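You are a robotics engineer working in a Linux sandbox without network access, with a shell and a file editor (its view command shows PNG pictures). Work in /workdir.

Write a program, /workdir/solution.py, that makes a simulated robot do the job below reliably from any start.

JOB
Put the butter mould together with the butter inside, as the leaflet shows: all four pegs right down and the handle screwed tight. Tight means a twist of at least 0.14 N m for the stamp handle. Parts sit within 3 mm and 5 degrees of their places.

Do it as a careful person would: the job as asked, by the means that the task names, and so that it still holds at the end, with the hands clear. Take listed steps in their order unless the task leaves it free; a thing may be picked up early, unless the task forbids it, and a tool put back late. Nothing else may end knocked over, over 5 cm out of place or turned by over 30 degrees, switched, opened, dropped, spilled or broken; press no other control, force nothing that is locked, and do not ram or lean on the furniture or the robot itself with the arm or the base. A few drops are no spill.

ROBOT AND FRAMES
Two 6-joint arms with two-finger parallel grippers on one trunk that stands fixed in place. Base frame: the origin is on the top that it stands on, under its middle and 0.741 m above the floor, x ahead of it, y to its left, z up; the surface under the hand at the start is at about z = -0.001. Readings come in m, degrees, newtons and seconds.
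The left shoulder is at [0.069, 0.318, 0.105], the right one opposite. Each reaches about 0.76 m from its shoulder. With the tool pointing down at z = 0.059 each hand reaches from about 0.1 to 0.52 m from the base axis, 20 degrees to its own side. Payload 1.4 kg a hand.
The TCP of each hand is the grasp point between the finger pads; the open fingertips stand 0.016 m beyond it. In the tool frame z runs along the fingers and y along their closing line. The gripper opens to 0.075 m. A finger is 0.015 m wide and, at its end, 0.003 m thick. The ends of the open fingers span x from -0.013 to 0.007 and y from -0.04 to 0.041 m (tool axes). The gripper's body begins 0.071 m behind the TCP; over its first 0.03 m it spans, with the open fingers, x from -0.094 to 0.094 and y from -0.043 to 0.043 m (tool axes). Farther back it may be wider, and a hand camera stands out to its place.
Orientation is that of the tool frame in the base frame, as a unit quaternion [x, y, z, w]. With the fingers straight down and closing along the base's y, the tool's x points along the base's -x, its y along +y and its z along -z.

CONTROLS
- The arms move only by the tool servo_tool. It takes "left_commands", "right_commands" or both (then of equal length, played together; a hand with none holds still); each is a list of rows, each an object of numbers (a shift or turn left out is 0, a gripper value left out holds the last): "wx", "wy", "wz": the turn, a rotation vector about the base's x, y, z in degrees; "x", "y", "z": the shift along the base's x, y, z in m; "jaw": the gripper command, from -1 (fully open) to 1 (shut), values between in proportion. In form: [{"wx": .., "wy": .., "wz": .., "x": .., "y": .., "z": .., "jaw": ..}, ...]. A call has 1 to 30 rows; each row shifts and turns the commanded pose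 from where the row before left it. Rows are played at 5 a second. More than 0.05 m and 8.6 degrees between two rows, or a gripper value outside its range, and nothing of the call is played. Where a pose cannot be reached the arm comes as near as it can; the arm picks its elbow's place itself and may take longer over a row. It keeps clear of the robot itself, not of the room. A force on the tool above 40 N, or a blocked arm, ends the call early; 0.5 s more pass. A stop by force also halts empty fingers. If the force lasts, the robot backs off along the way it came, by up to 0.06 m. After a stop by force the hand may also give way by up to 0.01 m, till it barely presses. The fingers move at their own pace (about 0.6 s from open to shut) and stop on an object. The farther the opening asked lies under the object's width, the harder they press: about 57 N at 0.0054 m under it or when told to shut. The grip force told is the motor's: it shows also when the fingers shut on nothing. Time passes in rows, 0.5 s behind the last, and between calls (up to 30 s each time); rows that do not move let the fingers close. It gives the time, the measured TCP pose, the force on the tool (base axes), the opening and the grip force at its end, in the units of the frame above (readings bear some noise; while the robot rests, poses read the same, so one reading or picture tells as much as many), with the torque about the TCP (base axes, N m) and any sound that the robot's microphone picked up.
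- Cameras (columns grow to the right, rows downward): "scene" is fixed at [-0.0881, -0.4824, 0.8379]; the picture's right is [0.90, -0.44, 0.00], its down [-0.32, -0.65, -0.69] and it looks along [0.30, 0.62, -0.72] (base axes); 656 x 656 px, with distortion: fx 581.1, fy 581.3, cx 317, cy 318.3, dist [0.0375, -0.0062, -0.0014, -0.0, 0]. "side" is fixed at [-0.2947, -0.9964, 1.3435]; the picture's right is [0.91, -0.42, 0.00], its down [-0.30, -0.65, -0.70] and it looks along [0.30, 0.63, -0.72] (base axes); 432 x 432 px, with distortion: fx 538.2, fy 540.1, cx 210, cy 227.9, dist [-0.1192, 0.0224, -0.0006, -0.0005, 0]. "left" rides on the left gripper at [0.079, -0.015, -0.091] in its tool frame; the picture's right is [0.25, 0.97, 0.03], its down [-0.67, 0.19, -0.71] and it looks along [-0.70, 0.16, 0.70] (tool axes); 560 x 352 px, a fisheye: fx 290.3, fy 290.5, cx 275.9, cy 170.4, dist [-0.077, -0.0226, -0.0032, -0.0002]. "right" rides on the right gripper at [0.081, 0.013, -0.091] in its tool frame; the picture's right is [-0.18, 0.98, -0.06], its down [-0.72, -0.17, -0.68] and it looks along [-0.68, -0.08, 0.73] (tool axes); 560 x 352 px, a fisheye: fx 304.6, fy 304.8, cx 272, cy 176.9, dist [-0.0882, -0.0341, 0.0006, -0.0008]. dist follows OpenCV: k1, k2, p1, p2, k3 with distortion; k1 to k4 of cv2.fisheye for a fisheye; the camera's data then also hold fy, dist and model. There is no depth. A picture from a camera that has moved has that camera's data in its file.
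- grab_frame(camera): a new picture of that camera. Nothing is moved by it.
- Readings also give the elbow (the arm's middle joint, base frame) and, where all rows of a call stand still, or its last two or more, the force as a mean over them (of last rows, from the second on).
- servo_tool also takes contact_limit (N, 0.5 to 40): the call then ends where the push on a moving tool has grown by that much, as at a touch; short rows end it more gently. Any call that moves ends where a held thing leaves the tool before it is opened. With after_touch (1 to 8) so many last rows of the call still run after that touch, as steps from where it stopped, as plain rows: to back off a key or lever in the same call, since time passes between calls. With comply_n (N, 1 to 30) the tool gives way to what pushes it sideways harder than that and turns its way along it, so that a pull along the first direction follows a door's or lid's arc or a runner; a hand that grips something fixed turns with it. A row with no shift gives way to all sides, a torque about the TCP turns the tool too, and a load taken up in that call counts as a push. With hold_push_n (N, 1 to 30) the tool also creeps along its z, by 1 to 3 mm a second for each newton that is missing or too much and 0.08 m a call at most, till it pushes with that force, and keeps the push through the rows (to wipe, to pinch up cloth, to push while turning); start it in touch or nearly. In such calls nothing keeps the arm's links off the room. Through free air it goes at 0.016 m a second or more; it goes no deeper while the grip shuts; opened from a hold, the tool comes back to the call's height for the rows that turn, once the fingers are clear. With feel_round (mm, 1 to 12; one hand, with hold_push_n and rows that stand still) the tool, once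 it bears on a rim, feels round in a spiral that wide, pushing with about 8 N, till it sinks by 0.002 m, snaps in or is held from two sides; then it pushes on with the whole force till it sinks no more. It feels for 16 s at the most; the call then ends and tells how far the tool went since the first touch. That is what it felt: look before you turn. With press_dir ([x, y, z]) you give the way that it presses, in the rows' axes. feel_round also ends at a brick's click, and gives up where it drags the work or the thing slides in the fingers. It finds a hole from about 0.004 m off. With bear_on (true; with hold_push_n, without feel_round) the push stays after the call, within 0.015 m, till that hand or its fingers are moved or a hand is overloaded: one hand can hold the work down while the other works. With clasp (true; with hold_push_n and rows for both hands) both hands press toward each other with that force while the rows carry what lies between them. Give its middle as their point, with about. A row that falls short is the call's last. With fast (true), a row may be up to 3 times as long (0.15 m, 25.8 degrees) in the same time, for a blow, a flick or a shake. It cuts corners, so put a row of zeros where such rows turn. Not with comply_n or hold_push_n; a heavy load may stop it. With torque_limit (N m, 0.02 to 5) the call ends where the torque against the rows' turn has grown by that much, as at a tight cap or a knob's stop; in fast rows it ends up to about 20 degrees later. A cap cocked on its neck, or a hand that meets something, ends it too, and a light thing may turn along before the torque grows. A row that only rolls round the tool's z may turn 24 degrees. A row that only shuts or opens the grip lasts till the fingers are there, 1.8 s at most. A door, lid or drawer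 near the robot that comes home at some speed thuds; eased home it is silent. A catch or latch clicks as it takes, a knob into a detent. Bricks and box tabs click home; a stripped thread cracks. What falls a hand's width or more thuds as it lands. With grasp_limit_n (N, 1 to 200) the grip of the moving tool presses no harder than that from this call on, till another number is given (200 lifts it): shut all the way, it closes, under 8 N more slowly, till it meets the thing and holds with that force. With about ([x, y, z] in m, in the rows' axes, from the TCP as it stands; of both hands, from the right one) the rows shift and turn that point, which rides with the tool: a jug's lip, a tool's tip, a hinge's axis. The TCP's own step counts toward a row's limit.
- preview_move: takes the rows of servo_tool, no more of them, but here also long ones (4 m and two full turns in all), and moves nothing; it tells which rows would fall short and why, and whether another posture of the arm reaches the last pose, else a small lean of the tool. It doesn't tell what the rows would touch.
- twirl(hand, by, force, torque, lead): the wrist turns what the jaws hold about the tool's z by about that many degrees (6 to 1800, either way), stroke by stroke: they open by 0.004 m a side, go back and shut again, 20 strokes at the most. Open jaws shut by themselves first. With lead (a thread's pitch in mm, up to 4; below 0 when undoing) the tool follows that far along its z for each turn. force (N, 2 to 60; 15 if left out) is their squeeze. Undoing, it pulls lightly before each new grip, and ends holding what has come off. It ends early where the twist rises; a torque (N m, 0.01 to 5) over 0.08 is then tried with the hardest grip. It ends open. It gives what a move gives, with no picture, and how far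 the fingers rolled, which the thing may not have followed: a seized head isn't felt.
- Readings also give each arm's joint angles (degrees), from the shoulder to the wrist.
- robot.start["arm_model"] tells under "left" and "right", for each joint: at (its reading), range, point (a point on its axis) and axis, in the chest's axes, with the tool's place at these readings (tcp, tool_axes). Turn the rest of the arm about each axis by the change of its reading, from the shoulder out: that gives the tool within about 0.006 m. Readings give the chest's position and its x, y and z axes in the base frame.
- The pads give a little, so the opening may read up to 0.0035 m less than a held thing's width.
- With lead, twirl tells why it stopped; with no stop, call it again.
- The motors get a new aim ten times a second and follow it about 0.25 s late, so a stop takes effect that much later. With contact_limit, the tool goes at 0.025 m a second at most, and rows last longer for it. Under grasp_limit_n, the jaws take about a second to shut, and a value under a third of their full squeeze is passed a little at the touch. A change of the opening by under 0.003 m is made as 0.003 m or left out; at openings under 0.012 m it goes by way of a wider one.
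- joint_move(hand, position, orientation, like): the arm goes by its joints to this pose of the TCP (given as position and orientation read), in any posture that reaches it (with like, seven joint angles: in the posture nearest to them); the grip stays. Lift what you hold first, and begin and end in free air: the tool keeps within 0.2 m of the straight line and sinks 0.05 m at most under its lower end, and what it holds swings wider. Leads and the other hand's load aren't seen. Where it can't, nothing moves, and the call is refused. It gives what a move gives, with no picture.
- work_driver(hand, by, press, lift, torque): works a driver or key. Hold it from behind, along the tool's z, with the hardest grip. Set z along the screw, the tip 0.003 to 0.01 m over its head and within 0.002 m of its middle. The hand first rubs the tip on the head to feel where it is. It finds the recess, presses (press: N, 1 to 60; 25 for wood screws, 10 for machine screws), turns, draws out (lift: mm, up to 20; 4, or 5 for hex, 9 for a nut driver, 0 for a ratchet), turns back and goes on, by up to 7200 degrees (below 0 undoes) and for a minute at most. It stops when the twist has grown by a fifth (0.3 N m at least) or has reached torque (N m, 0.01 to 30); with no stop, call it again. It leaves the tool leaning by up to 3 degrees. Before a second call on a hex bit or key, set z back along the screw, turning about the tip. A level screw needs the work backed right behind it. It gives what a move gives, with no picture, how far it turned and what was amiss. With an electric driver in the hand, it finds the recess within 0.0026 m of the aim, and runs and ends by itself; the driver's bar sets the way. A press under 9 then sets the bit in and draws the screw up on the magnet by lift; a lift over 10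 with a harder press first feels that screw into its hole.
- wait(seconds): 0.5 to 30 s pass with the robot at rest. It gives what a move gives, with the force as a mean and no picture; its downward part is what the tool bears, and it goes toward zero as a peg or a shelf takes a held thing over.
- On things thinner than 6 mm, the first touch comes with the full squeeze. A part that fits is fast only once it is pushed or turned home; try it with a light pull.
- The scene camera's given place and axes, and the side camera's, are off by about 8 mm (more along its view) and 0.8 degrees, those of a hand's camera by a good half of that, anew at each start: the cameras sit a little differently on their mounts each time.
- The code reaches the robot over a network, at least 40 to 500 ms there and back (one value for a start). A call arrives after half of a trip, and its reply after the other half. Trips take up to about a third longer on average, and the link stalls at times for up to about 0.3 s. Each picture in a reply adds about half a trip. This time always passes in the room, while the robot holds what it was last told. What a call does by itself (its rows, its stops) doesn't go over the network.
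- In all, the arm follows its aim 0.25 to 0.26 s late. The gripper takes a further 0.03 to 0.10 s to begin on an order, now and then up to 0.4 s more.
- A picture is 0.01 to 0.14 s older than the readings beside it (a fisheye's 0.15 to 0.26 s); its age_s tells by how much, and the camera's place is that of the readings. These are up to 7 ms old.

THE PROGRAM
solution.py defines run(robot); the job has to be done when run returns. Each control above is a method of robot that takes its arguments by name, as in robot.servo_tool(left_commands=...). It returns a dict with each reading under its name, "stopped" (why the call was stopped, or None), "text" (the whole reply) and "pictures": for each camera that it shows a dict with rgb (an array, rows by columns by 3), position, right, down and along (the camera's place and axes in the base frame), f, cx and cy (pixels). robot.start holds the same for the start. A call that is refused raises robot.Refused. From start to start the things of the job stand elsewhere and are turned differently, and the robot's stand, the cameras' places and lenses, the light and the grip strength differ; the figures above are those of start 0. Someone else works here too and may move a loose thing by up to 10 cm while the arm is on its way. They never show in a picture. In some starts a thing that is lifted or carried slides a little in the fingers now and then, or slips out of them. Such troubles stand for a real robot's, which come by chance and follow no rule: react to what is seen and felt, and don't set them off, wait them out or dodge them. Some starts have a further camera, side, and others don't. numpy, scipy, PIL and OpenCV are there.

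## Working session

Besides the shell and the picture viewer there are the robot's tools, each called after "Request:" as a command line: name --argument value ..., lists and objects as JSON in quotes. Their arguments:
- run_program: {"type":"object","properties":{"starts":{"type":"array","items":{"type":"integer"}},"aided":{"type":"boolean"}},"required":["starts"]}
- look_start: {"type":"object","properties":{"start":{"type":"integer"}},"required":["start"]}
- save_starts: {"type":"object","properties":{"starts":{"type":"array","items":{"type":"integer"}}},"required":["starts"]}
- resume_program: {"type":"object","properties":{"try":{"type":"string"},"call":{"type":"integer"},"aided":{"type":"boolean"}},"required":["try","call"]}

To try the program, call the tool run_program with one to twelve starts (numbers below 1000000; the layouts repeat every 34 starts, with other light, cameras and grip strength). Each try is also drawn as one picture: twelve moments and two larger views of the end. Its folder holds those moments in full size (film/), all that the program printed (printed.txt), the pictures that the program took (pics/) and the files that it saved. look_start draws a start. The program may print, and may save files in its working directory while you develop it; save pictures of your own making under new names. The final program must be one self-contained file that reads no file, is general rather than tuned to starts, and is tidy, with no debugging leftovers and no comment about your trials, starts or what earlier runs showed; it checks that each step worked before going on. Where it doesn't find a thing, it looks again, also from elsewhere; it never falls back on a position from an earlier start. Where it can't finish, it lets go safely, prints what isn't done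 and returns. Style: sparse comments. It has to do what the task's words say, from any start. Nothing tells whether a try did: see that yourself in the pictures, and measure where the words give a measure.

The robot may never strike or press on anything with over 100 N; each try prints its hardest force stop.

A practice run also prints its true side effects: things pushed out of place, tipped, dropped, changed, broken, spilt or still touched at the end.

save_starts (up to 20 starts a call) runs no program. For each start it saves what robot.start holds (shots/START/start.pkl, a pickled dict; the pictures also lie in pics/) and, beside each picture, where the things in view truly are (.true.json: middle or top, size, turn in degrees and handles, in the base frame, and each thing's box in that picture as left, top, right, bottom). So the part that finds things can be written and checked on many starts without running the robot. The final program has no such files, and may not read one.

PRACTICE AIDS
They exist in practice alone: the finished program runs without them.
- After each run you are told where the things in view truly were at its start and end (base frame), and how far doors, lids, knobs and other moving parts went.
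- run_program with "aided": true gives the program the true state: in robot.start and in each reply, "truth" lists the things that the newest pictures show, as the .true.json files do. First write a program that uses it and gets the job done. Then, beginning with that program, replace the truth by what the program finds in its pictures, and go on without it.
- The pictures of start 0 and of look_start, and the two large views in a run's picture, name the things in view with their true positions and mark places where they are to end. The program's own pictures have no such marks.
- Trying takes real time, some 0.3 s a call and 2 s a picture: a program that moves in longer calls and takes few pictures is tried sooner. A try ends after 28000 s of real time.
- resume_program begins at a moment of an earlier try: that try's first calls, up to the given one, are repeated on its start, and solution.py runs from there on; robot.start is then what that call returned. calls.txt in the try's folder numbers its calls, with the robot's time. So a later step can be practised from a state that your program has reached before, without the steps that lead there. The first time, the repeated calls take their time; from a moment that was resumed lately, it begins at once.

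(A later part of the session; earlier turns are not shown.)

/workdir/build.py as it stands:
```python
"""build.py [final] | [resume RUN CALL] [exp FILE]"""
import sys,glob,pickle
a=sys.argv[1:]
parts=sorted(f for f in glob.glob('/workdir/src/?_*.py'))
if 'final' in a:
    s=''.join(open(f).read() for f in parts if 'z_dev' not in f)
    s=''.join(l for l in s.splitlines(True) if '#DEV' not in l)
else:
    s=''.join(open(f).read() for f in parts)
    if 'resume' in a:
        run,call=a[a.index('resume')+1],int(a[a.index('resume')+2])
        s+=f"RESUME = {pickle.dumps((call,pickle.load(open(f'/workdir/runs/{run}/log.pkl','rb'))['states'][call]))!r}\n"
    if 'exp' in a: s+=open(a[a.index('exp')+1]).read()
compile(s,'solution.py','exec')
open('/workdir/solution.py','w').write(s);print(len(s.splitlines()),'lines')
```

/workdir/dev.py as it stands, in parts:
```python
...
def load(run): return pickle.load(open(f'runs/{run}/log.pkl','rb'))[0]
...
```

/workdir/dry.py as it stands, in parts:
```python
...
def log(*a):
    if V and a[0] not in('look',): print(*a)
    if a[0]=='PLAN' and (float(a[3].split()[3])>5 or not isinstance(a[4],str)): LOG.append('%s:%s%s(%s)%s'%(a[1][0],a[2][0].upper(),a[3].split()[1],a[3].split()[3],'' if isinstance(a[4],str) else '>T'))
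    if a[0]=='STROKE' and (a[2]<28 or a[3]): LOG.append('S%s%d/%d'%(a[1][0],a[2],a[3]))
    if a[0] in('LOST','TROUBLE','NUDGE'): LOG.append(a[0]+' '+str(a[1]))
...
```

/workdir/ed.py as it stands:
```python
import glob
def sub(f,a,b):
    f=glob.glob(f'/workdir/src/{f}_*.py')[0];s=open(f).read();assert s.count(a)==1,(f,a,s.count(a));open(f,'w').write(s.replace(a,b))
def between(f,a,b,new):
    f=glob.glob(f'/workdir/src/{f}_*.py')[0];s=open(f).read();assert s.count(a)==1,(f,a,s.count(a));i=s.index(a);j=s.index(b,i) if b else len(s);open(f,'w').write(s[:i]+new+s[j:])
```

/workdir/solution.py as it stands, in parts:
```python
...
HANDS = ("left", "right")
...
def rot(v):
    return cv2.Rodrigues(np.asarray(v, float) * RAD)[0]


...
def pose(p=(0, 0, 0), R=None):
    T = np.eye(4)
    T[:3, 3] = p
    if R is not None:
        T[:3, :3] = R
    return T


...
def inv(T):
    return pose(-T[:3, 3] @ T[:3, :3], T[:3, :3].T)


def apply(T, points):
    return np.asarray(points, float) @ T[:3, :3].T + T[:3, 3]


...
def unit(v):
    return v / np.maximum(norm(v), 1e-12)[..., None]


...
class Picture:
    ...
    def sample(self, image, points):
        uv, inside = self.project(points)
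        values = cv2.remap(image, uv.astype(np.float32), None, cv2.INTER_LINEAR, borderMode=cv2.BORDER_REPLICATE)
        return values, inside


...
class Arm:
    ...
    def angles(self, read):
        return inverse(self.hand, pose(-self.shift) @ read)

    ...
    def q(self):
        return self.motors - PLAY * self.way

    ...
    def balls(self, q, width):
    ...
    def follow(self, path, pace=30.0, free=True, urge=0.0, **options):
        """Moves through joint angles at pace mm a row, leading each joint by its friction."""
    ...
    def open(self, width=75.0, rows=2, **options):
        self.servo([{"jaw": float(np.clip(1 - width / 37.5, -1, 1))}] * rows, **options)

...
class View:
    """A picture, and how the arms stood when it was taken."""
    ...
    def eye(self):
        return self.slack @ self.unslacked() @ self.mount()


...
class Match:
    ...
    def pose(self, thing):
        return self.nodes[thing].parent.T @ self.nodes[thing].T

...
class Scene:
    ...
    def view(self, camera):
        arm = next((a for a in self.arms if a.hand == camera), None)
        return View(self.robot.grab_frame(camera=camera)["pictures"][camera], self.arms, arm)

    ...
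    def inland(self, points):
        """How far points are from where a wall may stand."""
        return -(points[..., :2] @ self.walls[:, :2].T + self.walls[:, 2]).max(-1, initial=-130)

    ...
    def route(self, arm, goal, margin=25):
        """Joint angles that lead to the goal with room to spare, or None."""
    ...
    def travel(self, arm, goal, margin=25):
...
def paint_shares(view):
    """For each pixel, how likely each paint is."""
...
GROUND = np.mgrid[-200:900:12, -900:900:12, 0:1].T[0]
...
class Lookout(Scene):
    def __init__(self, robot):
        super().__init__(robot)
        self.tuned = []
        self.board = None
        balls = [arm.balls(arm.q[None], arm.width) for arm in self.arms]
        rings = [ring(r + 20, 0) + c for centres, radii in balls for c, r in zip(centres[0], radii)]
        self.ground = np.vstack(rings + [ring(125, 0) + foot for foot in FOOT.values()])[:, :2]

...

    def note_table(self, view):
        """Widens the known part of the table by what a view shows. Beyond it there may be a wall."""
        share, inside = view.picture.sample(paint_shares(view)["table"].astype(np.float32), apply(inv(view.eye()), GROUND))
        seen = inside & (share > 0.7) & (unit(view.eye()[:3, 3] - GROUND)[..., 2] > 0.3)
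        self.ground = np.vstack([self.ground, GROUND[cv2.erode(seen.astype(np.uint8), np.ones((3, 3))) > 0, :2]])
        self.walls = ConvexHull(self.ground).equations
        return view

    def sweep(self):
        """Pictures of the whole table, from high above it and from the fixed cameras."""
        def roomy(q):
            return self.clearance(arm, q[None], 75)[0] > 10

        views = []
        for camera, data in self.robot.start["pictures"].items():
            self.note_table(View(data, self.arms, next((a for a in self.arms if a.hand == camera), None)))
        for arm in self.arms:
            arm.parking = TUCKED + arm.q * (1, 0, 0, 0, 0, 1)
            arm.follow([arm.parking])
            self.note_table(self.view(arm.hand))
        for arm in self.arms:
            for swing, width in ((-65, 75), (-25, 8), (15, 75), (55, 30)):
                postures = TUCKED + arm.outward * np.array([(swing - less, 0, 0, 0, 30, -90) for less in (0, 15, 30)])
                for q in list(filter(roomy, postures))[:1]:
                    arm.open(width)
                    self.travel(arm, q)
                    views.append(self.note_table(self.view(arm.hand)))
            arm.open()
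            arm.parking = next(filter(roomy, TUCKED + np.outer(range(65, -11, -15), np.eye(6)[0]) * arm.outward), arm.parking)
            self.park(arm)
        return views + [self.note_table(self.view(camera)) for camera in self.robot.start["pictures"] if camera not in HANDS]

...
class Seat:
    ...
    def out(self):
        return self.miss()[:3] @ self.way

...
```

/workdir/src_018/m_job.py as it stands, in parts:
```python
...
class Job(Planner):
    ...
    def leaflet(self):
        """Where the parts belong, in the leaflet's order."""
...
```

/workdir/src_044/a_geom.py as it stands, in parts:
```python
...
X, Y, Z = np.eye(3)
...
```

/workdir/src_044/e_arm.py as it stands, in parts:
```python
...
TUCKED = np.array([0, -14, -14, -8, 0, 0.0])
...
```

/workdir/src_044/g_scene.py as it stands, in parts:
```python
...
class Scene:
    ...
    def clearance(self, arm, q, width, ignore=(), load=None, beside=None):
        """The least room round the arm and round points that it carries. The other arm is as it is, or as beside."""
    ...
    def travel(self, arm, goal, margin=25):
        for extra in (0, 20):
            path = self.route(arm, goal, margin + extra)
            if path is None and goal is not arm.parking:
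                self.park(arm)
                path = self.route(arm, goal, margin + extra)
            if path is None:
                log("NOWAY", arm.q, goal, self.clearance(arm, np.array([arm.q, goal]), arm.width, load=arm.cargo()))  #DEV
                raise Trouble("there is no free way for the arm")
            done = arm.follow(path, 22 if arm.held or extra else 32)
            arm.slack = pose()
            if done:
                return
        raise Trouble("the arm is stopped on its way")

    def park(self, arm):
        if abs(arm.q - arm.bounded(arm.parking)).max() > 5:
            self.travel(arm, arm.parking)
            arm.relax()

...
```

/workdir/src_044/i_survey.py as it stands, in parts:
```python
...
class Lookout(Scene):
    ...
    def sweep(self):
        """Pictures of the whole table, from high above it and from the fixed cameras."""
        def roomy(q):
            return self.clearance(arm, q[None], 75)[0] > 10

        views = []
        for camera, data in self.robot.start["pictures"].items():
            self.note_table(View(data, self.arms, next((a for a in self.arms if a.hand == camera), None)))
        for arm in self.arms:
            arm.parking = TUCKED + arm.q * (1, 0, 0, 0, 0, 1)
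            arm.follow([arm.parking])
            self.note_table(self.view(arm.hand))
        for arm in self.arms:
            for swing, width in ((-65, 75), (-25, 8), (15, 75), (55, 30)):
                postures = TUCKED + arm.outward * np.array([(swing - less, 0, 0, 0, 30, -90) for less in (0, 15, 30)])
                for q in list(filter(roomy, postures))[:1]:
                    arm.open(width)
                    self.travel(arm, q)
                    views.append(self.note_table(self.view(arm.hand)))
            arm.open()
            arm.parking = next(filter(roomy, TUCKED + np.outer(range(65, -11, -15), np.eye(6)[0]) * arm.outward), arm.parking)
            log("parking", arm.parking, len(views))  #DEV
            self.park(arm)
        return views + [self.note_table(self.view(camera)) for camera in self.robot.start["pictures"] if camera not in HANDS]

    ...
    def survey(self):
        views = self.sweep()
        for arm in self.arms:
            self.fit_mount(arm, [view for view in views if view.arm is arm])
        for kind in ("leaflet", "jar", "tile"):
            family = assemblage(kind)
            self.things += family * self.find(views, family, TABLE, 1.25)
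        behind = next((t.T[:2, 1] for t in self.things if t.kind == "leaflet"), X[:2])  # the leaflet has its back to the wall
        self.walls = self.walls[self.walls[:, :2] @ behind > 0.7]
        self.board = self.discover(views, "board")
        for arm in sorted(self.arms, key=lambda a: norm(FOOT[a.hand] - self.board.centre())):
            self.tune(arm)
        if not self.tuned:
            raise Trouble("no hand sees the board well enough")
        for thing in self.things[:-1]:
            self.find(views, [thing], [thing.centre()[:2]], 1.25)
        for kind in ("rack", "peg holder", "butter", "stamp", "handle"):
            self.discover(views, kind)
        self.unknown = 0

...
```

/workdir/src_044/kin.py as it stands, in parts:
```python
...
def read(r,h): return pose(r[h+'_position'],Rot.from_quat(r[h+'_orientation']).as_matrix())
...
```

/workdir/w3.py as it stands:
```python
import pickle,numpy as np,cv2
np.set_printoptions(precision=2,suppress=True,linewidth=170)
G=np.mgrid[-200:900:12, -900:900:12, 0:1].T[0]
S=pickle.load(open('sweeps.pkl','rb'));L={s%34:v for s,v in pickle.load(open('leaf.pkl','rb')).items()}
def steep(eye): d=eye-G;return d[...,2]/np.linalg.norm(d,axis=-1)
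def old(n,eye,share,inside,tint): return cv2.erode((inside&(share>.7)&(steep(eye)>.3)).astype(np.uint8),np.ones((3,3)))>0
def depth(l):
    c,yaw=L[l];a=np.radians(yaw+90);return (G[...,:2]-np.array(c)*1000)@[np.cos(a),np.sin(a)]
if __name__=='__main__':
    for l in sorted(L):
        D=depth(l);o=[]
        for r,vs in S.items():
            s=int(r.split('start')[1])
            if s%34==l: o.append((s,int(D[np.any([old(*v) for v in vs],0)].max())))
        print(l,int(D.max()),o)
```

```bash
cd /workdir && python3 - <<'E'
from ed import *
between('i','    def note_table(self, view):','    def sweep(self):','''    def note_table(self, view):
        """Widens the known part of the table by the patches of its very green in a view. Beyond it there may be a wall."""
        red, green, _ = np.log(view.picture.smooth + 12).transpose(2, 0, 1)
        layers = np.dstack([paint_shares(view)["table"], red - green]).astype(np.float32)
        samples, inside = view.picture.sample(layers, apply(inv(view.eye()), GROUND))
        seen = inside & (samples[..., 0] > 0.7) & (unit(view.eye()[:3, 3] - GROUND)[..., 2] > 0.3)
        seen = cv2.erode(seen.astype(np.uint8), np.ones((3, 3))) > 0
        if seen.any():
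            redness = cv2.blur(samples[..., 1], (3, 3))
            seen &= redness < np.median(redness[seen]) + 0.04
        patches = cv2.connectedComponents(seen.astype(np.uint8))[1]
        self.ground = np.vstack([self.ground, GROUND[seen & (np.bincount(patches.ravel())[patches] > 20), :2]])
        self.walls = np.vstack([ConvexHull(self.ground).equations, *self.fences])
        return view

    def venture(self, arm, q):
        """Tells whether the arm gets to a posture. Where it is stopped in an outward swing, a wall is taken to stand."""
        before, path = arm.q, self.route(arm, q)
        if path is None or (q - before)[0] * arm.outward < 0:
            self.travel(arm, q)
        elif not arm.follow(path, 25) and arm.reply["stopped"]:
            centres, radii = arm.balls(arm.q[None], arm.width)
            self.fences.append((0, arm.outward, 10 - (centres[0, :, 1] * arm.outward + radii).max()))
            self.walls = np.vstack([self.walls, self.fences])
            arm.follow([before])
            return False
        return True

''')
sub('i','''                    self.travel(arm, q)
                    views.append(self.note_table(self.view(arm.hand)))''','''                    if self.venture(arm, q):
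                        views.append(self.note_table(self.view(arm.hand)))''')
sub('i','''        self.tuned = []
''','''        self.tuned, self.fences = [], []
''')
E
python3 build.py final && cat > w6.py <<'E'
"""sweep postures allowed by the old and the new table test, from recorded pictures"""
import sys,json,glob,pickle,os,importlib,numpy as np
from PIL import Image
import solution as N, final_044 as O
class Fake:
    def __init__(s,start): s.start=start
def pic(f):
    d=json.load(open(f));d['rgb']=np.array(Image.open(f[:-5]+'.png').convert('RGB'));return d
S={k:[v[0] for v in vs] for k,vs in pickle.load(open('sweeps.pkl','rb')).items()}
def one(r):
    s=int(r.split('start')[1]);st=pickle.load(open(f'shots/{s%34}/start.pkl','rb'));out=[]
    views=[N.View(pic(f'runs/{r}/pics/{n}.json'),[]) for n in S[r]]
    for M in (O,N):
        sc=M.Lookout(Fake(st));o=[]
        def room(a,q): C,R=a.balls(q[None],75);return (sc.inland(C[0,:-2])-R[:-2]).min()>10
        for n,v in zip(S[r],views):
            if n<'006': sc.note_table(v)
        for a in sc.arms:
            mine=[v for n,v in zip(S[r],views) if n>'006' and a.hand in n]
            for sw in (-65,-25,15,55):
                ok=[sw-l for l in (0,15,30) if room(a,M.TUCKED+a.outward*np.array([sw-l,0,0,0,30,-90]))][:1];o+=ok or ['-']
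                if ok and mine: sc.note_table(mine.pop(0))
            o.append('P%s'%next((w for w in range(65,-11,-15) if room(a,M.TUCKED+a.outward*np.array([w,0,0,0,0,0]))),'-'))
        out.append(' '.join(map(str,o)))
    return s,out
if __name__=='__main__':
    import multiprocessing as mp
    R=mp.Pool(2).map(one,list(S));print(len(R))
    for s,(a,b) in sorted(R,key=lambda x:x[0]%34):
        if a!=b or s%34==33: print(s%34,s,a,'=>',b)
E
time python3 w6.py
```

```text
2343 lines
142
0 0 -65 -25 15 55 P65 -65 -25 15 55 P65 => -65 -25 15 55 P65 -65 -25 15 25 P35
0 306 -65 -25 15 55 P65 -65 -25 0 - P20 => -65 -25 15 55 P65 -65 -25 -15 - P5
1 341 -65 -25 15 55 P65 -65 -25 15 25 P50 => -65 -25 15 25 P50 -65 -25 15 25 P50
3 3 -65 -25 15 55 P65 -65 -25 15 55 P65 => -65 -25 15 55 P65 -65 -25 15 25 P50
3 343 -65 -25 15 55 P65 -65 -25 15 55 P65 => -65 -25 15 55 P65 -65 -25 15 25 P50
4 208 -65 -25 15 55 P65 -65 -25 15 55 P65 => -65 -25 15 55 P65 -65 -25 0 - P20
4 344 -65 -25 15 55 P65 -65 -25 15 55 P65 => -65 -25 15 55 P65 -65 -25 0 - P20
4 1024 -65 -25 15 55 P65 -65 -25 15 55 P65 => -65 -25 15 55 P65 -65 -25 -15 - P20
5 345 -65 -25 15 55 P65 -65 -25 15 55 P65 => -65 -25 15 55 P65 -65 -25 15 40 P65
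5 1025 -65 -25 15 25 P50 -65 -25 15 55 P65 => -65 -25 - - P5 -65 -25 15 55 P65
6 6 -65 -25 15 55 P65 -65 -25 15 25 P65 => -65 -25 15 55 P65 -65 -25 15 - P20
6 1026 -65 -25 15 55 P65 -65 -25 15 55 P65 => -65 -25 15 55 P65 -65 -25 0 - P20
7 313 -65 -25 15 55 P65 -65 -25 15 40 P50 => -65 -25 15 55 P65 -65 -25 15 - P35
7 347 -65 -25 15 55 P65 -65 -25 15 55 P65 => -65 -25 15 55 P65 -65 -25 15 - P35
8 1028 -65 -25 15 55 P65 -65 -25 15 55 P65 => -65 -25 15 55 P65 -65 -25 15 40 P65
9 315 -65 -25 15 55 P65 -65 -25 15 55 P65 => -65 -25 15 55 P65 -65 -25 15 40 P65
9 349 -65 -25 15 55 P65 -65 -25 15 55 P65 => -65 -25 15 55 P65 -65 -25 15 40 P65
9 1029 -65 -25 15 55 P65 -65 -25 15 55 P65 => -65 -25 15 55 P65 -65 -25 15 40 P65
10 10 -65 -25 15 55 P65 -65 -25 15 25 P50 => -65 -25 15 40 P65 -65 -25 15 - P35
10 1030 -65 -25 15 55 P65 -65 -25 15 25 P50 => -65 -25 15 55 P65 -65 -25 15 - P35
11 11 -65 -25 15 55 P65 -65 -25 15 55 P65 => -65 -25 15 55 P65 -65 -25 15 25 P35
11 317 -65 -25 15 55 P65 -65 -25 15 55 P65 => -65 -25 15 40 P65 -65 -25 15 25 P65
14 14 -65 -25 15 55 P65 -65 -25 15 55 P65 => -65 -25 15 55 P65 -65 -25 15 40 P65
14 354 -65 -25 15 55 P65 -65 -25 15 55 P65 => -65 -25 15 55 P65 -65 -25 15 40 P65
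14 1034 -65 -25 15 40 P65 -65 -25 15 40 P65 => -65 -25 15 25 P50 -65 -25 15 25 P65
16 322 -65 -25 15 55 P65 -65 -25 15 55 P65 => -65 -25 15 55 P65 -65 -25 15 - P35
16 356 -65 -25 15 55 P65 -65 -25 15 55 P65 => -65 -25 15 55 P65 -65 -25 15 40 P65
18 18 -65 -25 15 55 P65 -65 -25 15 40 P65 => -65 -25 15 55 P65 -65 -25 15 25 P50
18 324 -65 -25 15 55 P65 -65 -25 15 40 P50 => -65 -25 15 55 P65 -65 -25 0 - P20
18 1038 -65 -25 15 55 P65 -65 -25 15 55 P65 => -65 -25 15 55 P65 -65 -25 0 - P20
19 359 -65 -25 15 55 P65 -65 -25 15 55 P65 => -65 -25 15 55 P65 -65 -25 -15 - P5
19 1039 -65 -25 15 55 P65 -65 -25 15 55 P65 => -65 -25 15 55 P65 -65 -25 15 - P35
20 326 -65 -25 15 55 P65 -65 -25 15 55 P65 => -65 -25 15 55 P65 -65 -25 15 40 P65
21 327 -65 -25 15 55 P65 -65 -25 0 - P20 => -65 -25 15 55 P65 -65 -25 -15 - P20
21 361 -65 -25 15 55 P65 -65 -25 15 55 P65 => -65 -25 15 55 P65 -65 -25 0 - P20
24 330 -65 -25 15 40 P65 -65 -25 15 55 P65 => -65 -25 15 25 P65 -65 -25 15 55 P65
24 364 -65 -25 15 55 P65 -65 -25 15 55 P65 => -65 -25 15 40 P65 -65 -25 15 55 P65
24 1044 -65 -25 15 55 P65 -65 -25 15 55 P65 => -65 -25 15 55 P65 -65 -25 15 25 P50
26 26 -65 -25 15 55 P65 -65 -25 15 55 P65 => -65 -25 15 55 P65 -65 -25 15 40 P65
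26 332 -65 -25 15 55 P65 -65 -25 15 55 P65 => -65 -25 15 55 P65 -65 -25 15 25 P65
26 366 -65 -25 15 55 P65 -65 -25 15 55 P65 => -65 -25 15 55 P65 -65 -25 15 40 P65
27 27 -65 -25 15 40 P65 -65 -25 15 55 P65 => -65 -25 15 40 P50 -65 -25 15 55 P65
27 333 -65 -25 15 55 P65 -65 -25 15 55 P65 => -65 -25 15 55 P65 -65 -25 15 40 P65
27 367 -65 -25 15 55 P65 -65 -25 15 55 P65 => -65 -25 15 55 P65 -65 -25 15 40 P65
29 29 -65 -25 15 55 P65 -65 -25 15 - P35 => -65 -25 15 40 P65 -65 -25 15 - P35
29 369 -65 -25 15 55 P65 -65 -25 15 - P35 => -65 -25 15 40 P65 -65 -25 15 - P35
30 30 -65 -25 15 55 P65 -65 -25 15 55 P65 => -65 -25 15 - P50 -65 -25 15 25 P50
30 1050 -65 -25 15 40 P65 -65 -25 15 25 P50 => -65 -25 15 25 P50 -65 -25 15 25 P50
31 371 -65 -25 15 55 P65 -65 -25 15 55 P65 => -65 -25 0 - P20 -65 -25 15 55 P65
31 1051 -65 -25 15 25 P50 -65 -25 15 55 P65 => -65 -25 0 - P20 -65 -25 15 40 P65
32 338 -65 -25 15 55 P65 -65 -25 15 40 P50 => -65 -25 15 55 P65 -65 -25 -15 - P20
33 33 -65 -25 15 25 P35 -65 -25 - - P-10 => -65 -25 0 - P35 -65 -25 - - P-10
33 339 -65 -25 15 55 P65 -65 -25 - - P5 => -65 -25 15 55 P65 -65 -25 - - P5
33 373 -65 -25 15 55 P65 -65 -25 - - P-10 => -65 -25 15 55 P65 -65 -25 - - P-10
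33 1053 -65 -25 15 55 P65 -65 -25 15 55 P65 => -65 -25 15 - P35 -65 -25 - - P-10
real	1m39.224s
user	3m12.421s
sys	0m1.385s
```

```bash
cd /workdir && sed -i 's/^for delta,area in .*/for delta,area in ((.04,0),(.04,3),(.04,6),(.04,10),(.04,20)):/' w5.py && python3 w5.py; grep -n "parking" src/*.py
```

```text
0.04 0 [ -8.   0.   7.  36. 317.] [('19', 50), ('324', 47), ('330', 56), ('338', 56), ('350', 316), ('1035', 46), ('372', 94)] loss [  0.  47. 178.] early [  0.  63. 304.]
0.04 3 [ -8.   0.   4.  36. 317.] [('19', 50), ('324', 47), ('330', 56), ('338', 56), ('350', 316), ('1035', 46), ('372', 94)] loss [  0.  77. 180.] early [  0. 154. 397.]
0.04 6 [ -8.   0.   4.  36. 317.] [('19', 50), ('324', 47), ('330', 56), ('338', 56), ('350', 316), ('1035', 46), ('372', 94)] loss [  0.  99. 180.] early [  0. 171. 397.]
0.04 10 [-8.  0.  4. 36. 95.] [('19', 50), ('324', 47), ('330', 56), ('338', 56), ('1035', 46), ('372', 94)] loss [  0. 123. 255.] early [  0. 221. 397.]
0.04 20 [-8.  0.  4. 32. 95.] [('19', 50), ('324', 47), ('330', 56), ('338', 56), ('1035', 46), ('372', 94)] loss [  0. 131. 255.] early [  4. 299. 421.]
src/e_arm.py:68:        self.parking = TUCKED + (65 * self.outward, 0, 0, 0, 0, 0)
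src/g_scene.py:199:            if path is None and goal is not arm.parking:
src/g_scene.py:212:        if abs(arm.q - arm.bounded(arm.parking)).max() > 5:
src/g_scene.py:213:            self.travel(arm, arm.parking)
src/i_survey.py:135:            arm.parking = TUCKED + arm.q * (1, 0, 0, 0, 0, 1)
src/i_survey.py:136:            arm.follow([arm.parking])
src/i_survey.py:146:            arm.parking = next(filter(roomy, TUCKED + np.outer(range(65, -11, -15), np.eye(6)[0]) * arm.outward), arm.parking)
src/i_survey.py:147:            log("parking", arm.parking, len(views))  #DEV
src/k_plan.py:160:        beside = self.other(arm).parking if beside is None else beside
src/k_plan.py:252:            if effort < best[0] and self.clearance(giver, postures[[k]], 75, load=giver.cargo(), beside=taker.parking) > 35:
src/z_dev.py:73:    D.states[D.calls] = dict(arms=[{k: getattr(a, k) for k in ("errors", "slack", "way", "doubt", "load", "mount", "command", "grip_width", "shy", "parking")} for a in job.arms],
```

```bash
cd /workdir && python3 - <<'E'
from ed import *
sub('i','''    def sweep(self):
        """Pictures of the whole table, from high above it and from the fixed cameras."""
        def roomy(q):
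            return self.clearance(arm, q[None], 75)[0] > 10

''','''    def roomy(self, arm, postures):
        return [q for q in postures if self.clearance(arm, q[None], 75)[0] > 10]

    def choose_parking(self, arm):
        postures = TUCKED + np.outer(range(65, -11, -15), np.eye(6)[0]) * arm.outward
        arm.parking = [*self.roomy(arm, postures), arm.parking][0]
        log("parking", arm.hand, arm.parking)  #DEV

    def sweep(self):
        """Pictures of the whole table, from high above it and from the fixed cameras."""
''')
sub('i','list(filter(roomy, postures))[:1]','self.roomy(arm, postures)[:1]')
between('i','            arm.parking = next(filter(roomy','            self.park(arm)\n        return views','            self.choose_parking(arm)\n')
sub('i','''        behind = next((t.T[:2, 1] for t in self.things if t.kind == "leaflet"), X[:2])  # the leaflet has its back to the wall
        self.walls = self.walls[self.walls[:, :2] @ behind > 0.7]
''','''        leaflet = next((t for t in self.things if t.kind == "leaflet"), None)
        behind = leaflet.T[:2, 1] if leaflet else X[:2]  # the leaflet has its back to the wall
        self.walls = np.vstack([self.walls[self.walls[:, :2] @ behind > 0.7], *self.fences])
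        for arm in self.arms if leaflet else ():
            self.choose_parking(arm)
''')
E
python3 build.py final; tail -c +2500 dry.py | head -c 3500; grep -h "find leaflet" runs/0{37,39,40,43}_*/dev.txt | cut -c1-70 | awk '{print $3}' | sort | uniq -c; grep -l "find leaflet False" runs/0{30,37,39,40,43}_*/dev.txt
```

```text
2350 lines
sp_limit_n')==18))@H.T
                    s.r[h+'_width']=w/1000;s.r[h+'_grasp_force']=5
        return s.r
def setup(job,s):
    tt=true_things(truth(s));z=[T for n,T,_ in tt if n=='board'][0][2,3]
    job.things=[Thing(n,pose(-Z*z)@T@(turn(Z*90) if n=='handle' else pose())) for n,T,_ in tt]
    job.things.sort(key=lambda t:(t.kind=='handle',t.kind=='stamp'));job.board=next(t for t in job.things if t.kind=='board');job.tuned=job.arms
    H=next(t for t in job.things if t.kind=='peg holder')
    for t in job.things:
        if t.kind=='peg': t.rest(H,inv(H.T)@t.T,(1,1,1,1,1,0))
    for a in job.arms: a.errors=job.robot.err[a.hand];a.note(a.reply)
    for a in job.arms: a.follow([TUCKED+a.q*(1,0,0,0,0,1)])
_cu=Job.close_up
def cu(j,end):
    for e in j.seats[2:4]*j.tight: e.part.T=pose(e.way*2.2)@e.part.T
    return _cu(j,end)
Job.close_up=cu
if __name__=='__main__':
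  for s in [int(a) for a in sys.argv[1:] if a[0]!='-']:
    if not any(t['name']=='peg holder' for t in truth(s)): continue
    np.random.seed(s+int(os.environ.get('SEED',0)));bot=Bot(shot(s));job=bot.job=Job(bot);Job.survey=lambda j:setup(j,s);t0=time.time();LOG.clear()
    try: job.work();job.stand_back();LOG.extend(job.undone())
    except Trouble as e: LOG.append('TROUBLE '+str(e)+str([f.name+':'+str(f.lineno) for f in traceback.extract_tb(e.__traceback__)][-3:]))
    print(s,*dict.fromkeys(LOG),'calls',bot.n,'pics',bot.p,'%.0fs'%(time.time()-t0),flush=True)
      7 p10
     33 p11
      4 p26
      5 p27
     26 p28
      6 p29
      1 p30
      2 p32
      4 p9
runs/030_start306/dev.txt
```

```bash
cd /workdir && cat > w7.py <<'E'
import pickle
exec(open('solution.py').read())
np.set_printoptions(precision=0,suppress=True)
class Bot:
    Refused=ValueError
    def __init__(s,start):
        s.start=start;s.r=dict(start,stopped=None,text='');s.stops=0
        s.c={h:pose(np.array(start[h+'_position'])*1000,Rotation.from_quat(start[h+'_orientation']).as_matrix()) for h in HANDS}
    def grab_frame(s,camera): return s.start
    def servo_tool(s,**k):
        s.r=dict(s.r,stopped=None,text='')
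        for a in s.job.arms:
            h=a.hand
            for r in k.get(h+'_commands',[]):
                d=np.array([r.get(x,0) for x in('x','y','z','wx','wy','wz')]);T=pose(s.c[h][:3,3]+d[:3]*1000,rot(d[3:])@s.c[h][:3,:3])
                C,R=a.balls(a.angles(T)[None],75)
                if (C[0,:,1]-R).min()<-420: s.r['stopped']='force';s.stops+=1;break
                s.c[h]=T;s.r[h+'_position']=T[:3,3]/1000;s.r[h+'_orientation']=Rotation.from_matrix(T[:3,:3]).as_quat()
                if 'jaw' in r: s.r[h+'_width']=.0375*(1-r['jaw'])
        return s.r
b=Bot(pickle.load(open('shots/1053/start.pkl','rb')));j=b.job=Lookout(b)
j.ground=np.vstack([j.ground,[[600,-900],[-200,-900],[600,900],[-200,900]]])
v=j.sweep();print(len(v),'stops',b.stops,j.fences,[(a.parking,a.q) for a in j.arms])
E
python3 w7.py; grep -n "^    def venture" -B16 -A50 solution.py; awk 'length>135' solution.py | wc -l
```

```text
8 stops 1 [(0, -1, np.float64(-394.0643558870712))] [(array([ 65., -14., -14.,  -8.,   0.,   0.]), array([ 64., -15., -11., -10.,   1.,   2.])), (array([ 10., -14., -14.,  -8.,   0.,   0.]), array([  9., -13., -13.,  -8.,   1.,  -0.]))]
1228-
1229-    def note_table(self, view):
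1230-        """Widens the known part of the table by the patches of its very green in a view. Beyond it there may be a wall."""
1231-        red, green, _ = np.log(view.picture.smooth + 12).transpose(2, 0, 1)
1232-        layers = np.dstack([paint_shares(view)["table"], red - green]).astype(np.float32)
1233-        samples, inside = view.picture.sample(layers, apply(inv(view.eye()), GROUND))
1234-        seen = inside & (samples[..., 0] > 0.7) & (unit(view.eye()[:3, 3] - GROUND)[..., 2] > 0.3)
1235-        seen = cv2.erode(seen.astype(np.uint8), np.ones((3, 3))) > 0
1236-        if seen.any():
1237-            redness = cv2.blur(samples[..., 1], (3, 3))
1238-            seen &= redness < np.median(redness[seen]) + 0.04
1239-        patches = cv2.connectedComponents(seen.astype(np.uint8))[1]
1240-        self.ground = np.vstack([self.ground, GROUND[seen & (np.bincount(patches.ravel())[patches] > 20), :2]])
1241-        self.walls = np.vstack([ConvexHull(self.ground).equations, *self.fences])
1242-        return view
1243-
1244:    def venture(self, arm, q):
1245-        """Tells whether the arm gets to a posture. Where it is stopped in an outward swing, a wall is taken to stand."""
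1246-        before, path = arm.q, self.route(arm, q)
1247-        if path is None or (q - before)[0] * arm.outward < 0:
1248-            self.travel(arm, q)
1249-        elif not arm.follow(path, 25) and arm.reply["stopped"]:
1250-            centres, radii = arm.balls(arm.q[None], arm.width)
1251-            self.fences.append((0, arm.outward, 10 - (centres[0, :, 1] * arm.outward + radii).max()))
1252-            self.walls = np.vstack([self.walls, self.fences])
1253-            arm.follow([before])
1254-            return False
1255-        return True
1256-
1257-    def roomy(self, arm, postures):
1258-        return [q for q in postures if self.clearance(arm, q[None], 75)[0] > 10]
1259-
1260-    def choose_parking(self, arm):
1261-        postures = TUCKED + np.outer(range(65, -11, -15), np.eye(6)[0]) * arm.outward
1262-        arm.parking = [*self.roomy(arm, postures), arm.parking][0]
1263-
1264-    def sweep(self):
1265-        """Pictures of the whole table, from high above it and from the fixed cameras."""
1266-        views = []
1267-        for camera, data in self.robot.start["pictures"].items():
1268-            self.note_table(View(data, self.arms, next((a for a in self.arms if a.hand == camera), None)))
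1269-        for arm in self.arms:
1270-            arm.parking = TUCKED + arm.q * (1, 0, 0, 0, 0, 1)
1271-            arm.follow([arm.parking])
1272-            self.note_table(self.view(arm.hand))
1273-        for arm in self.arms:
1274-            for swing, width in ((-65, 75), (-25, 8), (15, 75), (55, 30)):
1275-                postures = TUCKED + arm.outward * np.array([(swing - less, 0, 0, 0, 30, -90) for less in (0, 15, 30)])
1276-                for q in self.roomy(arm, postures)[:1]:
1277-                    arm.open(width)
1278-                    if self.venture(arm, q):
1279-                        views.append(self.note_table(self.view(arm.hand)))
1280-            arm.open()
1281-            self.choose_parking(arm)
1282-            self.park(arm)
1283-        return views + [self.note_table(self.view(camera)) for camera in self.robot.start["pictures"] if camera not in HANDS]
1284-
1285-    def fit_mount(self, arm, views):
1286-        """Corrects the hand camera's place by where it sees the fingers."""
1287-        def tools(mount, reaches):
1288-            for view in views:
1289-                nodes = gripper(Node(None, inv(mount), spread=(4, 0.2)), view.width, traced=True)
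1290-                fit(view.picture, nodes, reaches)
1291-                yield nodes[2].support + nodes[3].support, nodes[0]
1292-
1293-        best = max(tools(arm.mount, (30, 20, 10, 5, 3)), key=first)[1].T
1294-        shifts = [offset(best, tool.T) for _, tool in tools(inv(best), (5, 3, 3))]
0
```

```bash
cd /workdir && sed -i 's/by the patches of its very green in a view/by the patches of its own green in a view/' src/i_survey.py && python3 build.py final && python3 -c "import solution" && cp solution.py final_045.py
```

```text
2350 lines
```

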